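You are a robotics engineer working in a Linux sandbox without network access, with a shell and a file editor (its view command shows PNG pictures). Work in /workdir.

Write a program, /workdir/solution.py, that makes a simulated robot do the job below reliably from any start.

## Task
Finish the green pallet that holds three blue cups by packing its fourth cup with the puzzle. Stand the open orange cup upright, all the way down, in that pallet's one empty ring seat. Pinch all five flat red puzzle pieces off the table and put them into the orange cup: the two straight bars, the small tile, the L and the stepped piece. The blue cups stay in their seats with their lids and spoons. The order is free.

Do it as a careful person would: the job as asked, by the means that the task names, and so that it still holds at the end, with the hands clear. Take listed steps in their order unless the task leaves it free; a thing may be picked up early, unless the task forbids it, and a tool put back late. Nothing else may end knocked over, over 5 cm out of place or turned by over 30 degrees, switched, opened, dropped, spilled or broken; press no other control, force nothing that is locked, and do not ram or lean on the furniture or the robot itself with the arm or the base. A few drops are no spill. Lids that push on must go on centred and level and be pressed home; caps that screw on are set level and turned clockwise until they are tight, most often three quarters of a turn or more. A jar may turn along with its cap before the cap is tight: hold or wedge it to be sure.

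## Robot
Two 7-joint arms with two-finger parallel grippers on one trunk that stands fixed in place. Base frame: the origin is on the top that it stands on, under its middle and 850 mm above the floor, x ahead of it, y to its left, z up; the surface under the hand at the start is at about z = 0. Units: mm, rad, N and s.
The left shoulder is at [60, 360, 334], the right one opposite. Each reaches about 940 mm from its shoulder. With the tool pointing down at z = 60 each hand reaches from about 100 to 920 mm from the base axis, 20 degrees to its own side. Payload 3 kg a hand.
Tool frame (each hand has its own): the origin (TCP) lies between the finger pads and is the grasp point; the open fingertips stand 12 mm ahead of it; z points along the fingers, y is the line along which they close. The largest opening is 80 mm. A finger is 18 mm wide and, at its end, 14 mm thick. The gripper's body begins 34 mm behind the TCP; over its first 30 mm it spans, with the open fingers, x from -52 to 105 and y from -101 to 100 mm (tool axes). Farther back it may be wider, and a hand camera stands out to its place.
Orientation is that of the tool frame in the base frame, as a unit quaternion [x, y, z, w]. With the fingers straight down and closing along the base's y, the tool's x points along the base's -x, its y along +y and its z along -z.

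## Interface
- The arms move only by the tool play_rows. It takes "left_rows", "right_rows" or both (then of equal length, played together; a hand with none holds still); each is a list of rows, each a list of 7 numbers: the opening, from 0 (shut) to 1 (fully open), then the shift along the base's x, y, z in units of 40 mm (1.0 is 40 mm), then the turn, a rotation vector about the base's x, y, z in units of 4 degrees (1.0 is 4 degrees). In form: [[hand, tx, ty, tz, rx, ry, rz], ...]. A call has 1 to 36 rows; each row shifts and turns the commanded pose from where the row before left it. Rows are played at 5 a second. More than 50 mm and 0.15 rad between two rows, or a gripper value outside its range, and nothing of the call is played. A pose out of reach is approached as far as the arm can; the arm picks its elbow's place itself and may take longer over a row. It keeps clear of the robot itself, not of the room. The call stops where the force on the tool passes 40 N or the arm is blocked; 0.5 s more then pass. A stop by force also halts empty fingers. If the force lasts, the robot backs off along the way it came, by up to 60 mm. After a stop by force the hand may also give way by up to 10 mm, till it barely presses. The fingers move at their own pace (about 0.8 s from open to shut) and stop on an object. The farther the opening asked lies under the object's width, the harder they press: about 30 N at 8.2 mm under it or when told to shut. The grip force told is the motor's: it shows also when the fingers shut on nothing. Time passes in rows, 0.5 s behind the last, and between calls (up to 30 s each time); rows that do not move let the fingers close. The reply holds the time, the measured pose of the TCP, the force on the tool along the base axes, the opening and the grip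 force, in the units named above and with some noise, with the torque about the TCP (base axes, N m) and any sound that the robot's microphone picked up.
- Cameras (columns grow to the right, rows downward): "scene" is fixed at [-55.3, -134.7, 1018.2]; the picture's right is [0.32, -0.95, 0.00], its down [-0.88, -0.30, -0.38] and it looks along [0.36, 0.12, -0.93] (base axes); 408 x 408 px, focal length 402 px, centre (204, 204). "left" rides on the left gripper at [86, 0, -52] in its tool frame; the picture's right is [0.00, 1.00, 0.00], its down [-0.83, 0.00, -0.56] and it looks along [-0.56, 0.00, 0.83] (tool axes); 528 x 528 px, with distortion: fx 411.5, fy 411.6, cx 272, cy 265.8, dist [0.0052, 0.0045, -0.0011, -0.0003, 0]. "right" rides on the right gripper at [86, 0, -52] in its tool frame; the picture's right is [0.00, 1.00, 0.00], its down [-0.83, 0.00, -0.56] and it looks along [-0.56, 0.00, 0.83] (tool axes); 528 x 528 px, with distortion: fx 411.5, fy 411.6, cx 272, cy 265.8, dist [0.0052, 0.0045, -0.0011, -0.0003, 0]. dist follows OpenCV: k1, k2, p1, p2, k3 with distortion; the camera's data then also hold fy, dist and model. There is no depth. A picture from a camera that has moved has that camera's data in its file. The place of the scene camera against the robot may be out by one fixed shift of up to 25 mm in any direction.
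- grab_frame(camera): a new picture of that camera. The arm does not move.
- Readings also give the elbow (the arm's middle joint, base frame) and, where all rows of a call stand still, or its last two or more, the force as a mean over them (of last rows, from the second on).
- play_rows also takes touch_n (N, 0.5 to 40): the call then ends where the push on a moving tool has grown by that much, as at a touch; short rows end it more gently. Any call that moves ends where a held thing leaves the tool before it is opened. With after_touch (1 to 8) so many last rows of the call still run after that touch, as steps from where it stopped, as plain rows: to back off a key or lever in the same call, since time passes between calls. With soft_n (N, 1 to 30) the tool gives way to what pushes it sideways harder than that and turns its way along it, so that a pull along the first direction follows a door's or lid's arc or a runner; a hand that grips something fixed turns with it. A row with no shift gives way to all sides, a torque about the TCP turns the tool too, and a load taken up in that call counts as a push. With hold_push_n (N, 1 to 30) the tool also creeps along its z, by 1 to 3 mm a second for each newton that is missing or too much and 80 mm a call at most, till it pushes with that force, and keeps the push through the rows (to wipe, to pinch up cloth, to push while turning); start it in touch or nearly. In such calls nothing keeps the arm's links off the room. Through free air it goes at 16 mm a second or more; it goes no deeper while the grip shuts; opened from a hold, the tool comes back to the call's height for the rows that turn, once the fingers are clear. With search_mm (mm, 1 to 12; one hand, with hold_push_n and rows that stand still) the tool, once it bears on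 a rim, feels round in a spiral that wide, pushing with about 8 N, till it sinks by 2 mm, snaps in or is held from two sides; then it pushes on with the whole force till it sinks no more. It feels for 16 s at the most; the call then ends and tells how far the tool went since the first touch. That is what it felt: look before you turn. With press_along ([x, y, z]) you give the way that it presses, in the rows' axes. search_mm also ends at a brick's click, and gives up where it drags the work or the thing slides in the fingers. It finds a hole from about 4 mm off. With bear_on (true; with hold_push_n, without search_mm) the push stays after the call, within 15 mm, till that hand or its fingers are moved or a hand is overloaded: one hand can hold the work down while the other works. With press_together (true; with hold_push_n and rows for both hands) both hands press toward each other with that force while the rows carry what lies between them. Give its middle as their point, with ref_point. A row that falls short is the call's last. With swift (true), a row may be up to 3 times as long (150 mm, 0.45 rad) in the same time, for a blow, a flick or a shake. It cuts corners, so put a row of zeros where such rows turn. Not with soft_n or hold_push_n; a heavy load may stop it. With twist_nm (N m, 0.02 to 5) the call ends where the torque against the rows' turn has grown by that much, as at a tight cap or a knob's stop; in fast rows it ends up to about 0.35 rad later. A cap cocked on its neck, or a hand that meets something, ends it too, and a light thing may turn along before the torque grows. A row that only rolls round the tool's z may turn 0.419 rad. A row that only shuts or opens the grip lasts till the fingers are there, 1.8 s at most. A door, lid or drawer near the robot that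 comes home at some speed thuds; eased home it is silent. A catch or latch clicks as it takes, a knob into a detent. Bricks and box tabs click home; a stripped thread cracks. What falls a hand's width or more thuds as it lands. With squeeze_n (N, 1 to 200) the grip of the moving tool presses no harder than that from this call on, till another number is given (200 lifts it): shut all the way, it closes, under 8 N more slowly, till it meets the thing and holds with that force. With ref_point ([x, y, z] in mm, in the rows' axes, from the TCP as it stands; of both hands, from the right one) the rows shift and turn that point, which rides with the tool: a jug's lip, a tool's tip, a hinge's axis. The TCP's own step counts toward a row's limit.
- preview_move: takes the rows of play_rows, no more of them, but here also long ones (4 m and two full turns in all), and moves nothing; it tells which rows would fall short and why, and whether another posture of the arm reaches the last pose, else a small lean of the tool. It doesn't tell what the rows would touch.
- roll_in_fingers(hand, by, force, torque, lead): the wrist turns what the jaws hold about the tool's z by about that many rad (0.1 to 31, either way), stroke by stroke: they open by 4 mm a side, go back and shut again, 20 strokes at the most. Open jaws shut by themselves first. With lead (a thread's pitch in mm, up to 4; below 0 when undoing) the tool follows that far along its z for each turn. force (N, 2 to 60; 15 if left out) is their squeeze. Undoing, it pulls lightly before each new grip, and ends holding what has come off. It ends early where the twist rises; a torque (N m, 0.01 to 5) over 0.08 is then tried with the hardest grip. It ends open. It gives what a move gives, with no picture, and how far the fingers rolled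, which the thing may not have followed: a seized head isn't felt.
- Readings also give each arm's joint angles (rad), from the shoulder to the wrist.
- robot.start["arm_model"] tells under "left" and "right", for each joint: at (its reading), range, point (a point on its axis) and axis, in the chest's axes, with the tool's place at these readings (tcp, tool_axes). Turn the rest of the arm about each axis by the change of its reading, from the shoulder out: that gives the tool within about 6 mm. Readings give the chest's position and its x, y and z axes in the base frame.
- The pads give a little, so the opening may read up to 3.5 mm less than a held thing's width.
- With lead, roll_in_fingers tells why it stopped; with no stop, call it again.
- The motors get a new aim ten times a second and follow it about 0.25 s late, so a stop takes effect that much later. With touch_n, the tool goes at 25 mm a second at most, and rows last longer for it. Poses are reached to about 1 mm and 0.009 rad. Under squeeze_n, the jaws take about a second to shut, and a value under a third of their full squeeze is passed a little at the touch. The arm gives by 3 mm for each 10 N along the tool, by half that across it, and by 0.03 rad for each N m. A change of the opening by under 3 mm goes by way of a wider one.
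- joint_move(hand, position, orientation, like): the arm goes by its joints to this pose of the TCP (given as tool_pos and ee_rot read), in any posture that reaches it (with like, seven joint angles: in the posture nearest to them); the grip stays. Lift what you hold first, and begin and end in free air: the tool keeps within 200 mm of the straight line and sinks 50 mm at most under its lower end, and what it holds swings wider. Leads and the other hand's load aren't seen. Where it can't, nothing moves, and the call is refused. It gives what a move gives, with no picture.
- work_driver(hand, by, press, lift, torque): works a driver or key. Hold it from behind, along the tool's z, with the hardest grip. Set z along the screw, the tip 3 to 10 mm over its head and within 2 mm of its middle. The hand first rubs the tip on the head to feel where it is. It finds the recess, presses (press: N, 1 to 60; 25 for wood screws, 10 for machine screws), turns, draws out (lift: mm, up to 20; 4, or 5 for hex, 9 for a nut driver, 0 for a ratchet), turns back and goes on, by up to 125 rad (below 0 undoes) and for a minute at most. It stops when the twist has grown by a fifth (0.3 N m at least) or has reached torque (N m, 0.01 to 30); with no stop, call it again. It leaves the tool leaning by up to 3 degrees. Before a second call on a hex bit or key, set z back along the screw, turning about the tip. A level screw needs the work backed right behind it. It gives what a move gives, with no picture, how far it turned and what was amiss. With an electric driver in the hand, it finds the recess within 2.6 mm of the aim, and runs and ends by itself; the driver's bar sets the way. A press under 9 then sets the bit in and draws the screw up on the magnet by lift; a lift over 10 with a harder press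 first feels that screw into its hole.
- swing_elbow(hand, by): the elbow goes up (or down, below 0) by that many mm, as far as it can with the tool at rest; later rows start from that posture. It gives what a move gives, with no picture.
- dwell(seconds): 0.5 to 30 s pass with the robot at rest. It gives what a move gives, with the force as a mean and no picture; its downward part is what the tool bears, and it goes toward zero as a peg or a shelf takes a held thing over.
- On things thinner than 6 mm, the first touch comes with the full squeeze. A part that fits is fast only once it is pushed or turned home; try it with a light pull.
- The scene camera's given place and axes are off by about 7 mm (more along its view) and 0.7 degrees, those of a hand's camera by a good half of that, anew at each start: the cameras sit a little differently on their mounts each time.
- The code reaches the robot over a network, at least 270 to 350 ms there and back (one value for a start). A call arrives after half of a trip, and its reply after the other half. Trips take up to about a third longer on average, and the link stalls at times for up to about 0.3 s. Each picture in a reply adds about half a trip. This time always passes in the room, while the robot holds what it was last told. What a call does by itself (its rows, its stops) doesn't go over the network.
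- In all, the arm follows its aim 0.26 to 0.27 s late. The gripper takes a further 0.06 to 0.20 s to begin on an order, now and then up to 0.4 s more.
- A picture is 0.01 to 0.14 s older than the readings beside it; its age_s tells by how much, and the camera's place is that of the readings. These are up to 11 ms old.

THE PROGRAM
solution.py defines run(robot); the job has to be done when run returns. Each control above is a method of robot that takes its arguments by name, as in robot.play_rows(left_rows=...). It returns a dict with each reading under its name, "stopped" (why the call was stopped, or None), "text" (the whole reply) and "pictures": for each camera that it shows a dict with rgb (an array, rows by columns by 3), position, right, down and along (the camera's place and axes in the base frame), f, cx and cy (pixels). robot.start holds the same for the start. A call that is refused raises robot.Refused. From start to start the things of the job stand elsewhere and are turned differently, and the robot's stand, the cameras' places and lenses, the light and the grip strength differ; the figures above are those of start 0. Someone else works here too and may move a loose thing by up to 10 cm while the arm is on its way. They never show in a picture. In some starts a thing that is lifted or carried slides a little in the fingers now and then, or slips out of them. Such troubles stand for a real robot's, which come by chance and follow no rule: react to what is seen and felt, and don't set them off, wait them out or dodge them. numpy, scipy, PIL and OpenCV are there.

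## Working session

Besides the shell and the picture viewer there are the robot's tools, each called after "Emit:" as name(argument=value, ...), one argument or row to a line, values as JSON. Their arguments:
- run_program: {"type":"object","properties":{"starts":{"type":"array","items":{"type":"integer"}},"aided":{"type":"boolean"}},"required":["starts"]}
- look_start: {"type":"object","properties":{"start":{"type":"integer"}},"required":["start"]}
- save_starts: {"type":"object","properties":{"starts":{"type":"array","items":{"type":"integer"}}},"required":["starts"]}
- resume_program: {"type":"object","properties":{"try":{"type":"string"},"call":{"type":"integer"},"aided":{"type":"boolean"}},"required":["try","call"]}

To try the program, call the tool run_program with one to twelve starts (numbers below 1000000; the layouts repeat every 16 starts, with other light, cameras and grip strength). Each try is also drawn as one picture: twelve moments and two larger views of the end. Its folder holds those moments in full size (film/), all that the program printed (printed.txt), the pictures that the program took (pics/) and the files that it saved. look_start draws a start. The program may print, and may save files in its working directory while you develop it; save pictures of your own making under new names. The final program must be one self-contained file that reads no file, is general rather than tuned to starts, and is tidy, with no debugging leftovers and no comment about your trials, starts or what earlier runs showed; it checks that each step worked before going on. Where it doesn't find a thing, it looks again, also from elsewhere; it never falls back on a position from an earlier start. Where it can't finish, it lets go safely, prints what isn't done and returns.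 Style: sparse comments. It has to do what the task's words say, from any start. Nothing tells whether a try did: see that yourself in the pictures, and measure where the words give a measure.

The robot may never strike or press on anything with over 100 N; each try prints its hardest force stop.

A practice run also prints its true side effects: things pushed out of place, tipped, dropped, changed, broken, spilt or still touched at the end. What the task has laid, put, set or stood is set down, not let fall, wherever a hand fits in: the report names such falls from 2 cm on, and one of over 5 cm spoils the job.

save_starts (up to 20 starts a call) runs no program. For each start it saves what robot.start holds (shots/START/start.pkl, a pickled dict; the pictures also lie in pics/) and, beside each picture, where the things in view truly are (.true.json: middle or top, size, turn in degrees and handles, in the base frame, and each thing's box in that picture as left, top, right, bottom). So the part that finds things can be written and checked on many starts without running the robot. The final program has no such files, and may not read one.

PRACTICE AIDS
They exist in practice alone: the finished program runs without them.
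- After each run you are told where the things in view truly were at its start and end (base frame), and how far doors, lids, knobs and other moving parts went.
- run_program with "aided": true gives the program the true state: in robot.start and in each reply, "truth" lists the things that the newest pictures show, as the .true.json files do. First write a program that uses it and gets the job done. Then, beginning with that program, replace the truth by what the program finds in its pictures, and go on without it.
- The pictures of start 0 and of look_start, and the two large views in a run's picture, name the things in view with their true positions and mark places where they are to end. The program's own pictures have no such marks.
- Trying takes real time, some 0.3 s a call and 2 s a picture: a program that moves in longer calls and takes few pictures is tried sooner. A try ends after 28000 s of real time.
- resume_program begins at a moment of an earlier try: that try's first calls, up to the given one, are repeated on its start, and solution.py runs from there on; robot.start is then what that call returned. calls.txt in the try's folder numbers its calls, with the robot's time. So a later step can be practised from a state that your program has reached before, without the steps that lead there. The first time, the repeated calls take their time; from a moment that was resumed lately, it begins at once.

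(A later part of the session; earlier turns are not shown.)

```bash
cd /workdir && ls && cat main.py | sed -n 1,520p
```

```text
calib0.py
dev.py
e1.py
e2.py
e3.py
e4.py
ed.py
geo.py
kin0.py
lg.sh
lib0.py
main.py
mk.sh
mont.py
ov.py
pics
pvsum.py
runs
s_only.py
shots
solution.py
start0
sweep.py
t1.py
t_off.py
tmp
tri.py
tri2.py
"""Seat the orange cup in the loaded pallet, then pinch the five red puzzle pieces into it.

Units are mm and degrees. A pose is [x, y, z, yaw, pitch, roll]; all angles 0 is fingers down.
A prism is [x, y, angle, half length, half width, corner radius, top] and reaches down for ever.
"""
import copy
import functools
import heapq
import itertools
from collections import namedtuple

import cv2
import numpy as np
from scipy.optimize import least_squares, minimize
from scipy.spatial.transform import Rotation

DOWN = np.diag([-1.0, 1.0, -1.0])
UP = np.array([0.0, 0.0, 1.0])
CAMERA_AT = np.array([86.0, 0.0, -52.0])
CAMERA_AXIS = np.array([-0.5626, 0.0, 0.8267])
CAMERA_ELEVATION = 55.8
FULL_GAP = 80.0
SQUEEZE = 25.0

PIECE_COUNT = 5
THICKNESS = 6.0
CUP_HEIGHT = 95.0
CUP_TAPER = 0.14
RIM_INNER, RIM_OUTER = 38.5, 41.0
LOOP_TOP = 79.0
PINCH_DEPTH = 12.0
SEAT_FLOOR = 27.0
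RING_TOP = 29.5
POST_TOP = 51.0
LID_LEVEL = 124.0
TABLE_MIDDLE, TABLE_REACH = np.array([380.0, -200.0, 0.0]), 600.0
SEATS = np.array([[-57.5, -52.5], [57.5, -52.5], [57.5, 52.5], [-57.5, 52.5]])


class Setback(Exception):
    """A step did not work. The job looks again and has another go."""


# ---------------------------------------------------------------- geometry

def heading(angle):
    angle = np.radians(angle)
    return np.stack([np.cos(angle), np.sin(angle), np.zeros_like(angle)], axis=-1)


def bearing(vector):
    return np.degrees(np.arctan2(vector[1], vector[0]))


def wrap(angle, around=0.0):
    return (angle - around + 180) % 360 - 180 + around


def apart(a, b):
    return np.hypot(a[0] - b[0], a[1] - b[1])


def turned(xy, angle):
    c, s, _ = heading(angle)
    return np.asarray(xy, float) @ np.array([[c, s], [-s, c]])


def frame(pose):
    return Rotation.from_euler("ZYX", pose[3:], degrees=True).as_matrix() @ DOWN


def to_base(pose, points):
    return pose[:3] + points @ frame(pose).T


def to_tool(pose, points):
    return (points - pose[:3]) @ frame(pose)


def shifted(pose, by):
    return pose + np.r_[by, 0, 0, 0]


def pose_with(tool_point, target, yaw, pitch=0.0, roll=0.0):
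    pose = np.array([0, 0, 0, yaw, pitch, roll], float)
    return shifted(pose, target - to_base(pose, np.asarray(tool_point, float)))


def view_pose(target, distance, yaw, elevation):
    return pose_with(CAMERA_AT + distance * CAMERA_AXIS, target, yaw, elevation - CAMERA_ELEVATION)


def between(a, b, step, turn):
    count = max(np.linalg.norm(b[:3] - a[:3]) / step, np.abs(b[3:] - a[3:]).sum() / turn, 1)
    return list(np.linspace(a, b, int(np.ceil(count)) + 1)[1:])


def box(x, y, half_x, half_y, top=0.0, angle=0.0):
    return [x, y, angle, half_x, half_y, 0.0, top]


def disc(x, y, radius, top=0.0):
    return [x, y, 0.0, 0.0, 0.0, radius, top]


def laid(prisms, x, y, yaw, z=0.0):
    prisms = np.array(prisms, float)
    prisms[:, :2] = turned(prisms[:, :2], yaw) + [x, y]
    prisms[:, 2] += yaw
    prisms[:, 6] += z
    return prisms


def side_distances(points, prisms):
    c, s, _ = heading(prisms[:, 2]).T
    dx, dy = points[:, :1] - prisms[:, 0], points[:, 1:2] - prisms[:, 1]
    u, v = np.abs(dx * c + dy * s) - prisms[:, 3], np.abs(dy * c - dx * s) - prisms[:, 4]
    return np.hypot(np.maximum(u, 0), np.maximum(v, 0)) + np.minimum(np.maximum(u, v), 0) - prisms[:, 5]


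def clearance(points, prisms, enough=40.0):
    """Least distance from the points to the prisms, negative inside."""
    middle = points.mean(axis=0, keepdims=True)
    spread = np.linalg.norm((points - middle)[:, :2], axis=1).max()
    near = side_distances(middle, prisms)[0] < spread + enough
    prisms = prisms[near & (prisms[:, 6] > points[:, 2].min() - enough)]
    if not len(prisms):
        return enough
    points = points[points[:, 2] < prisms[:, 6].max() + enough]
    side, up = side_distances(points, prisms), points[:, 2:] - prisms[:, 6]
    distance = np.hypot(np.maximum(side, 0), np.maximum(up, 0)) + np.minimum(np.maximum(side, up), 0)
    return min(distance.min(), enough)


def shell(xs, ys, zs, step):
    axes = [np.linspace(lo, hi, int(np.ceil((hi - lo) / step)) + 1) for lo, hi in (xs, ys, zs)]
    points = np.stack(np.meshgrid(*axes), axis=-1).reshape(-1, 3)
    return points[((points == points.min(axis=0)) | (points == points.max(axis=0))).any(axis=1)]


def circle(radius, z, count=36):
    return radius * heading(np.arange(count) * 360 / count) + z * UP


# ---------------------------------------------------------------- models

HAND_BODY = np.vstack([
    shell((-23, 23), (-102, 102), (-60, -34), 11),
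    shell((-31, 31), (-102, 102), (-148, -60), 24),
    shell((-52, -30), (-17, 17), (-82, -46), 12),
    shell((70, 108), (-15, 15), (-82, -48), 12),
    shell((31, 70), (-8, 8), (-98, -66), 16),
    shell((-44, 44), (-44, 44), (-260, -100), 32),
])


def finger_points(gap):
    points = []
    for z in (12, 6, 0, -5, -10, -15, -20, -25, -34):
        thick, wide = np.interp(z, [-25, -5], [26, 14.5]), np.interp(z, [-34, -5], [11, 9])
        points += [(x * wide, side * (gap / 2 + y * thick), z)
                   for x in (-1, 0, 1) for y in (0, 0.5, 1) for side in (-1, 1)]
    return np.array(points)


def hand_points(gap):
    return np.vstack([finger_points(gap), HAND_BODY])


def cup_points(loop_angle):
    """The cup's outside, about the middle of its foot."""
    wall = [circle(26.5 + CUP_TAPER * z, z) for z in (0, 20, 40, 60, 80)] + [circle(RIM_OUTER, CUP_HEIGHT)]
    loop = shell((44, 58), (-10.5, 10.5), (65, LOOP_TOP), 7)
    return np.vstack(wall + [np.c_[turned(loop[:, :2], loop_angle), loop[:, 2]]])


class Pattern:
    """A flat outline as weighted points: +1 where its colour is, -1 just beside it."""

    def __init__(self, solid, band, step, thickness=0.0, holes=None, hidden=None):
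        solid = np.array(solid, float)
        reach = (np.hypot(*solid[:, :2].T) + np.hypot(*solid[:, 3:5].T) + solid[:, 5]).max() + band
        line = (np.arange(-np.ceil(reach / step), np.ceil(reach / step)) + 0.5) * step
        points = np.stack(np.meshgrid(line, line), axis=-1).reshape(-1, 2)
        distance = side_distances(points, solid).min(axis=1)
        if holes:
            distance = np.maximum(distance, -side_distances(points, np.array(holes)).min(axis=1))
        keep = distance < band
        if hidden:
            keep &= side_distances(points, np.array(hidden)).min(axis=1) > 0
        weights = np.clip(-2 * distance[keep] / step, -1, 1)
        self.points, self.weights = points[keep], weights / weights[weights > 0].sum()
        self.step, self.thickness = step, thickness
        self.half = int(np.linalg.norm(self.points, axis=1).max() / step) + 2

    @functools.lru_cache(maxsize=None)
    def kernel(self, angle):
        kernel = np.zeros((2 * self.half + 1,) * 2, np.float32)
        columns, rows = np.rint(turned(self.points, angle) / self.step + self.half).astype(int).T
        np.add.at(kernel, (rows, columns), self.weights)
        return kernel


# A grip is (x, y, direction of closing, width, how little it is liked).
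Shape = namedtuple("Shape", "name prisms grips pattern")
Piece = namedtuple("Piece", "shape x y z yaw")
Cup = namedtuple("Cup", "foot loop")


def shapes(name, boxes, grips):
    for flip in (1, -1) if len(boxes) > 1 else (1,):
        prisms = [box(x, flip * y, half_x, half_y, THICKNESS) for x, y, half_x, half_y in boxes]
        yield Shape(name, prisms, [(x, flip * y, *rest) for x, y, *rest in grips], Pattern(prisms, 7, 1.0, THICKNESS - 1))


SHAPES = [
    *shapes("bar", [(0, 0, 21.5, 8.5)],
            [(0, 0, 90, 17, 0), (10, 0, 90, 17, 2), (-10, 0, 90, 17, 2), (0, 0, 0, 43, 12)]),
    *shapes("tile", [(0, 0, 17, 12)],
            [(0, 0, 90, 24, 0), (7, 0, 90, 24, 2), (-7, 0, 90, 24, 2), (0, 0, 0, 34, 4)]),
    *shapes("L", [(0, -8.5, 22.5, 7), (13.5, 0, 9, 15.5)],
            [(-10, -8.5, 90, 14, 0), (-15, -8.5, 90, 14, 2), (13.5, 0, 90, 31, 3),
             (13.5, 12, 0, 18, 6), (0, -8.5, 0, 45, 12)]),
    *shapes("stepped piece", [(0, 7, 21, 7.5), (9.75, 0, 11.25, 14.5)],
            [(9.75, 0, 90, 29, 0), (-15, 7, 90, 15, 2), (9.75, -13.5, 0, 22.5, 9), (0, 7, 0, 42, 10)]),
]

PALLET = [box(0, 0, 106.5, 101.5, 30)] + [
    box(*(seat + 37 * heading(angle)[:2]), 7.5, 5.5, POST_TOP, angle) for seat in SEATS for angle in (0, 90, 180, 270)]
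PALLET_RINGS = Pattern([disc(*seat, 44) for seat in SEATS], 8, 2.5, holes=[disc(*seat, 29.5) for seat in SEATS])
SEAT_RING = Pattern([disc(0, 0, 60)], 7, 1.0, holes=[disc(0, 0, 29.5)],
                    hidden=[box(*(65 * heading(angle)[:2]), 27, 65, angle=angle) for angle in range(0, 360, 15)])
# The three lids about the empty seat, for either kind of corner that this seat can be.
LID_PLACES = [(SEATS[1:] - SEATS[0]) * [1, flip] for flip in (1, -1)]
LID_PATTERNS = [Pattern([disc(*place, 46) for place in places], 15, 2.5, 10) for places in LID_PLACES]

# The suction tool's stand, the vacuum unit behind it and the table's edge, about the tool's axis.
HOLDER = [box(-78, -43, 40, 24, 50, 27.5), box(1, -1, 49.5, 38.5, 49.5, 27.5)]
HOLDER_PATTERN = Pattern(HOLDER, 10, 2.5, 10, hidden=[disc(0, 0, 36), box(27, 13, 35, 23, angle=27.5)])
STATION = HOLDER + [
    disc(0, 0, 30, 113), disc(0, 0, 35, 100), disc(-36, -4, 8, 90), disc(22, 26, 9, 100),
    box(-111, -31, 17, 4, 40, 27.5), box(-101, -85.5, 21, 45.5, 37.5), disc(-77.5, -240, 159, 35),
    box(-57, -260, 92, 97, 208), box(-19, -165, 43, 20, 190), disc(16, -141, 20, 145),
    box(-10, -170, 50, 24, 235), box(-10, -230, 45, 50, 261),
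    box(-886, 0, 1000, 2000, 0), box(285, 0, 100, 2000, 28),
]
ROBOT_STAND = np.array([disc(60, -360, 80, 420), disc(60, 360, 80, 420), disc(-10, 0, 60, 1000)])


def piece_prisms(piece):
    return laid(piece.shape.prisms, piece.x, piece.y, piece.yaw, piece.z)


def piece_corners(piece):
    return np.array([(*(turned((u * half_x, v * half_y), angle) + (x, y)), top - down)
                     for x, y, angle, half_x, half_y, _, top in piece_prisms(piece)
                     for u in (-1, 1) for v in (-1, 1) for down in (0, THICKNESS)])


def pallet_outline(pallet):
    x, y, angle, half_x, half_y = pallet[0, :5]
    return np.array([(*(turned((u * (half_x + 4), v * (half_y + 4)), angle) + (x, y)), z)
                     for u in (-1, 1) for v in (-1, 1) for z in (0, pallet[:, 6].max())])


def cup_prisms(cup):
    x, y, z = cup.foot
    return laid([disc(0, 0, RIM_OUTER, CUP_HEIGHT), box(49, 0, 9, 10.5, LOOP_TOP)], x, y, cup.loop, z)


# ---------------------------------------------------------------- seeing

class View:
    """One picture of a hand camera, sorted into colours."""

    def __init__(self, picture, gap, mount):
        self.focal = np.array([picture["f"], picture.get("fy", picture["f"])], float)
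        self.centre = np.array([picture["cx"], picture["cy"]], float) - 0.5
        self.given_place = np.array(picture["position"], float)
        self.given_axes = Rotation.from_matrix([picture[k] for k in ("right", "down", "along")]).as_matrix()
        self.remount(mount)

        matrix = np.array([[self.focal[0], 0, self.centre[0]], [0, self.focal[1], self.centre[1]], [0, 0, 1]])
        rgb = np.ascontiguousarray(np.asarray(picture["rgb"])[..., :3], np.float32)
        rgb = cv2.undistort(rgb, matrix, np.array(picture.get("dist", np.zeros(5)), float))
        rgb = cv2.GaussianBlur(rgb, (0, 0), 0.6) + 1
        grey = rgb[(rgb.max(axis=2) < 1.25 * rgb.min(axis=2)) & (rgb.min(axis=2) > 70)]
        table = np.percentile(grey, 70, axis=0) if len(grey) > 5000 else np.full(3, 160.0)
        r, g, b = np.moveaxis(rgb / table.astype(np.float32), 2, 0)
        warm = (r > 1.4 * g) & (r > 1.6 * b) & (r > 0.25)
        yellowness = (g - b) / np.maximum(r - b, 1e-3)
        self.layers = {
            "pale": np.minimum(np.minimum(r, g), b),
            "grey": np.maximum(np.maximum(r, g), b) < 1.5 * np.minimum(np.minimum(r, g), b),
            "red": warm & (r > 1.55 * g) & (yellowness < 0.2) & (r - g > 0.4 * cv2.dilate(r - g, np.ones((5, 5)))),
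            "orange": warm & (yellowness > 0.24),
            "green": (g > 1.3 * r) & (g > 1.6 * b) & (r > b) & (g > 0.15),
            "dark green": (g > 1.6 * r) & (g > 1.3 * b) & (b > r) & (g > 0.15),
            "blue": (b > 1.7 * r) & (b > 1.2 * g) & (b > 0.25),
            "black": np.maximum(np.maximum(r, g), b) < 0.4,
        }
        rows, columns = np.indices(r.shape)
        self.seen = (rows < self.centre[1] + 0.26 * self.focal[1]) | (
            np.abs(columns - self.centre[0]) < self.focal[0] * gap / 220 - 6)
        self.seen[:3] = self.seen[-3:] = self.seen[:, :3] = self.seen[:, -3:] = False

    def remount(self, mount):
        self.place = self.given_place + mount[:3] @ self.given_axes
        self.axes = Rotation.from_rotvec(mount[3:], degrees=True).as_matrix().T @ self.given_axes

    def carried(self, pose, to):
        """This view as if the hand had been at another pose."""
        view = copy.copy(self)
        view.place, view.axes = to_base(to, to_tool(pose, self.place)), self.axes @ frame(pose) @ frame(to).T
        view.seen = np.ones_like(self.seen)
        return view

    def project(self, points):
        local = (points - self.place) @ self.axes.T
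        return local[..., :2] / np.maximum(local[..., 2:], 1e-3) * self.focal + self.centre

    def ray(self, pixel):
        return np.r_[(pixel - self.centre) / self.focal, 1] @ self.axes

    def on_level(self, pixel, z):
        ray = self.ray(pixel)
        return self.place + np.multiply.outer((z - self.place[2]) / min(ray[2], -1e-3), ray)

    def sample(self, image, points):
        """The image's values at a 2D array of points, and whether each point is in sight."""
        pixels = np.clip(self.project(points), -9, 9999).astype(np.float32)
        return [cv2.remap(layer.astype(np.float32), pixels, None, cv2.INTER_LINEAR) for layer in (image, self.seen)]

    def blobs(self, colour, thinnest=1):
        """(middle pixel, area at unit distance, whether wholly in sight) of each patch of a colour."""
        mask = (self.layers[colour] & self.seen).astype(np.uint8)
        mask = cv2.morphologyEx(mask, cv2.MORPH_OPEN, np.ones((thinnest, thinnest), np.uint8))
        count, labels, stats, middles = cv2.connectedComponentsWithStats(mask)
        cut = set(np.unique(labels[cv2.dilate((~self.seen).astype(np.uint8), np.ones((3, 3))) > 0]))
        return [(middles[i], stats[i, 4] / self.focal.prod(), i not in cut)
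                for i in range(1, count) if stats[i, 4] > 50]


def climb(score, start, steps):
    simplex = np.vstack([start, start + np.diag(steps)])
    result = minimize(lambda x: -score(x), start, method="Nelder-Mead",
                      options={"initial_simplex": simplex, "xatol": 0.05, "fatol": 1e-4})
    return -result.fun, result.x


def chart(views, layer, around, half, step, thickness=0.0):
    """The mean of a layer of all views, drawn on the level of a point as a square about it."""
    line = np.arange(-half, half + 1) * step
    grid = around + np.stack([*np.meshgrid(line, line), np.zeros((len(line),) * 2)], axis=-1)
    total, count = np.zeros((2, len(line), len(line)), np.float32)
    for view in views:
        value, seen = view.sample(view.layers[layer], grid + thickness / 2 * UP)
        if thickness:
            value, seen = np.minimum((value, seen), view.sample(view.layers[layer], grid - thickness / 2 * UP))
        total += value * seen
        count += seen
    return total / np.maximum(count, 1e-3) * (count > 0.5)


def locate(views, colour, patterns, around, reach, angles):
    """Best (score, pattern number, [x, y, yaw]) on the level of a point, within reach of it."""
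    step = patterns[0].step
    span = int(reach / step)
    half = span + max(pattern.half for pattern in patterns)
    image = chart(views, colour, around, half, step, patterns[0].thickness)
    smooth = cv2.GaussianBlur(image, (0, 0), 1.0)
    found = []
    for number, pattern in enumerate(patterns):
        window = slice(half - span - pattern.half, half + span + pattern.half + 1)
        starts = []
        for angle in angles:
            match = cv2.matchTemplate(image[window, window], pattern.kernel(angle), cv2.TM_CCORR)
            _, peak, _, corner = cv2.minMaxLoc(match)
            starts.append((peak, *((np.array(corner) - span) * step), angle))

        def score(x):
            pixels = ((turned(pattern.points, x[2]) + x[:2]) / step + half).astype(np.float32)
            return float(cv2.remap(smooth, pixels[None], None, cv2.INTER_LINEAR)[0] @ pattern.weights)

        value, place = climb(score, np.array(max(starts)[1:]), [step, step, 2.0])
        found.append((value, number, place + [around[0], around[1], 0]))
    return max(found, key=lambda entry: entry[0])


def fit_mount(views):
    """The camera's offset on its mount that makes all sightings of the red pieces agree."""
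    groups = []
    for view in views:
        for pixel, _, whole in view.blobs("red"):
            if not whole:
                continue
            point = view.on_level(pixel, THICKNESS / 2)
            group = next((g for g in groups if apart(g[0], point) < 18), None)
            if group is None:
                groups.append((point, [(view, pixel)]))
            else:
                group[1].append((view, pixel))
    groups = [group for group in groups if len(group[1]) >= 3]
    if not groups:
        return None

    def misfit(x):
        for view in views:
            view.remount(x[:6])
        points = x[6:].reshape(-1, 3)
        errors = [(view.project(point) - pixel) / 0.4
                  for point, (_, sightings) in zip(points, groups) for view, pixel in sightings]
        return np.concatenate(errors + [(points[:, 2] - THICKNESS / 2) / 0.5, x[:6] / [4, 4, 7, 0.5, 0.5, 0.5]])

    x = np.concatenate([np.zeros(6)] + [point for point, _ in groups])
    for loss in ("soft_l1", "cauchy"):
        x = least_squares(misfit, x, loss=loss, f_scale=1.5, max_nfev=60).x
    return x[:6]


def flat_things(views, colour):
    """Middles of the piece-sized patches of a colour, their heights found by crossing the views."""
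    levels = np.arange(-12.0, 140.0)
    spots = [(view, *blob) for view in views for blob in view.blobs(colour)]
    spots.sort(key=lambda spot: (not spot[3], -spot[2]))
    middles = []
    while spots:
        view, pixel, area, whole = spots.pop(0)
        line = view.on_level(pixel, levels)
        depth = (line - view.place) @ view.axes[2]
        misses = np.array([np.linalg.norm(other.project(line) - at, axis=1) / other.focal[0]
                           * np.linalg.norm(line - other.place, axis=1)
                           if other is not view else np.full(len(levels), 99.0)
                           for other, at, _, _ in spots]).reshape(-1, len(levels))
        trust = np.array([1.0 if spot[3] and whole else 0.0 for spot in spots])
        support = trust @ np.exp(-(misses / 3) ** 2) + 0.4 * np.exp(-((levels - THICKNESS / 2) / 3) ** 2)
        best = int(np.argmax(support))
        if 150 < area * depth[best] ** 2 < 3000 and np.abs(line[best] - TABLE_MIDDLE).max() < TABLE_REACH:
            spots = [spot for spot, miss in zip(spots, misses[:, best]) if miss > 14]
            if all(np.linalg.norm(line[best] - middle) > 20 for middle in middles):
                middles.append(line[best])
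    return middles


def fit_piece(views, middle, reach=14, colour="red"):
    z = middle[2] - THICKNESS / 2
    z = 0.0 if abs(z) < 3.5 else z
    around = np.array([middle[0], middle[1], z + THICKNESS / 2])
    score, number, (x, y, yaw) = locate(views, colour, [shape.pattern for shape in SHAPES], around, reach, range(0, 360, 9))
    return score, Piece(SHAPES[number], x, y, z, yaw)


def find_pieces(views, colour, least_score):
    pieces = []
    fits = [fit_piece(views, middle, colour=colour) for middle in flat_things(views, colour)]
    for score, piece in sorted(fits, key=lambda fit: -fit[0]):
        if score > least_score and all(apart(piece[1:], other[1:]) > 12 for other in pieces):
            pieces.append(piece)
    return pieces


def find_station(views):
    guesses = [view.on_level(pixel, 75.0) for view in views for pixel, _, _ in view.blobs("dark green")]
    fits = []
    while guesses:
        x, y, _ = guesses[0]
        guesses = [guess for guess in guesses if apart(guess, (x, y)) > 30]
        fits.append(locate(views, "black", [HOLDER_PATTERN], np.array([x, y, 44.0]), 60, range(0, 360, 4)))
    score, _, place = max(fits, key=lambda fit: fit[0], default=(0, 0, None))
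    return laid(STATION, *place) if score > 0.45 else None


def rim_contrast(views, middles):
    """How well a pale lip round a darker inside shows about each of these points."""
    total, count = np.zeros((2, len(middles)))
    for view in views:
        lip, seen = view.sample(view.layers["pale"], middles[:, None] + circle(RIM_INNER + 1.0, 0, 60))
        wall, _ = view.sample(view.layers["pale"], middles[:, None] + circle(RIM_INNER - 1.2, 0, 60))
        grey, _ = view.sample(view.layers["grey"], middles[:, None] + circle(RIM_INNER - 2.5, 0, 60))
        total += (np.tanh(8 * (lip - wall) / (lip + wall + 0.2)) * grey * seen).sum(axis=1)
        count += seen.sum(axis=1)
    return total / np.maximum(count, 36)


def fit_rim(views, around, reach, free_height=False):
    line = np.arange(-reach, reach + 0.1, 1.25)
    heights = np.arange(-6, 30, 2.0) if free_height else [0.0]
    middles = around + np.array(list(itertools.product(line, line, heights)))
    best = middles[np.argmax(rim_contrast(views, middles))]
    free = 3 if free_height else 2
    score, x = climb(lambda x: rim_contrast(views, np.r_[x, best[free:]][None])[0], best[:free], np.full(free, 0.6))
    return score, np.r_[x, best[free:]]


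def fit_loop(views, foot):
    """The direction in which the cup's loop stands out, by its edges."""
    edges = [(r, side * t, 0, 1) for r in (46, 49, 52, 54) for side in (-1, 1) for t in (6, 10.5)]
    edges += [(r, t, 1, 0) for r in (47, 54, 58) for t in (-5, -2, 2, 5)]
    edges = np.array(edges, float)
    angles = np.arange(0, 360, 3)
    flat = np.array([[turned(edges[:, :2] + side * edges[:, 2:], angle) for angle in angles] for side in (-1.2, 1.2)])
    points = foot + np.concatenate([flat, np.full((*flat.shape[:3], 1), LOOP_TOP)], axis=3)
    in_sight = [view for view in views if view.sample(view.seen, points[0])[1].mean() > 0.9] or views
    view = min(in_sight, key=lambda view: apart(view.place, foot) / (view.place[2] - foot[2] - LOOP_TOP))
    (a, seen), (b, _) = (view.sample(view.layers["pale"], side) for side in points)
    grey, _ = view.sample(view.layers["grey"], points[0])
    strength = (np.minimum(np.abs(a - b) / (a + b + 0.2), 0.04) * seen * grey).mean(axis=1)
    return float(angles[np.argmax(strength)])


def sleeve_is_orange(views, foot):
    """False only if the cup's side is in sight and has another colour."""
    orange = total = 0.0
    for view in views:
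        toward = bearing(view.place - foot)
        points = np.array([foot + (26 + CUP_TAPER * z) * heading(toward + angle) + z * UP
                           for z in range(28, 61, 8) for angle in range(-40, 41, 10)])
        rays = view.place - points
        at_rim = points + rays * (foot[2] + CUP_HEIGHT - points[:, 2:]) / rays[:, 2:]
        value, seen = view.sample(view.layers["orange"], points[None])
```

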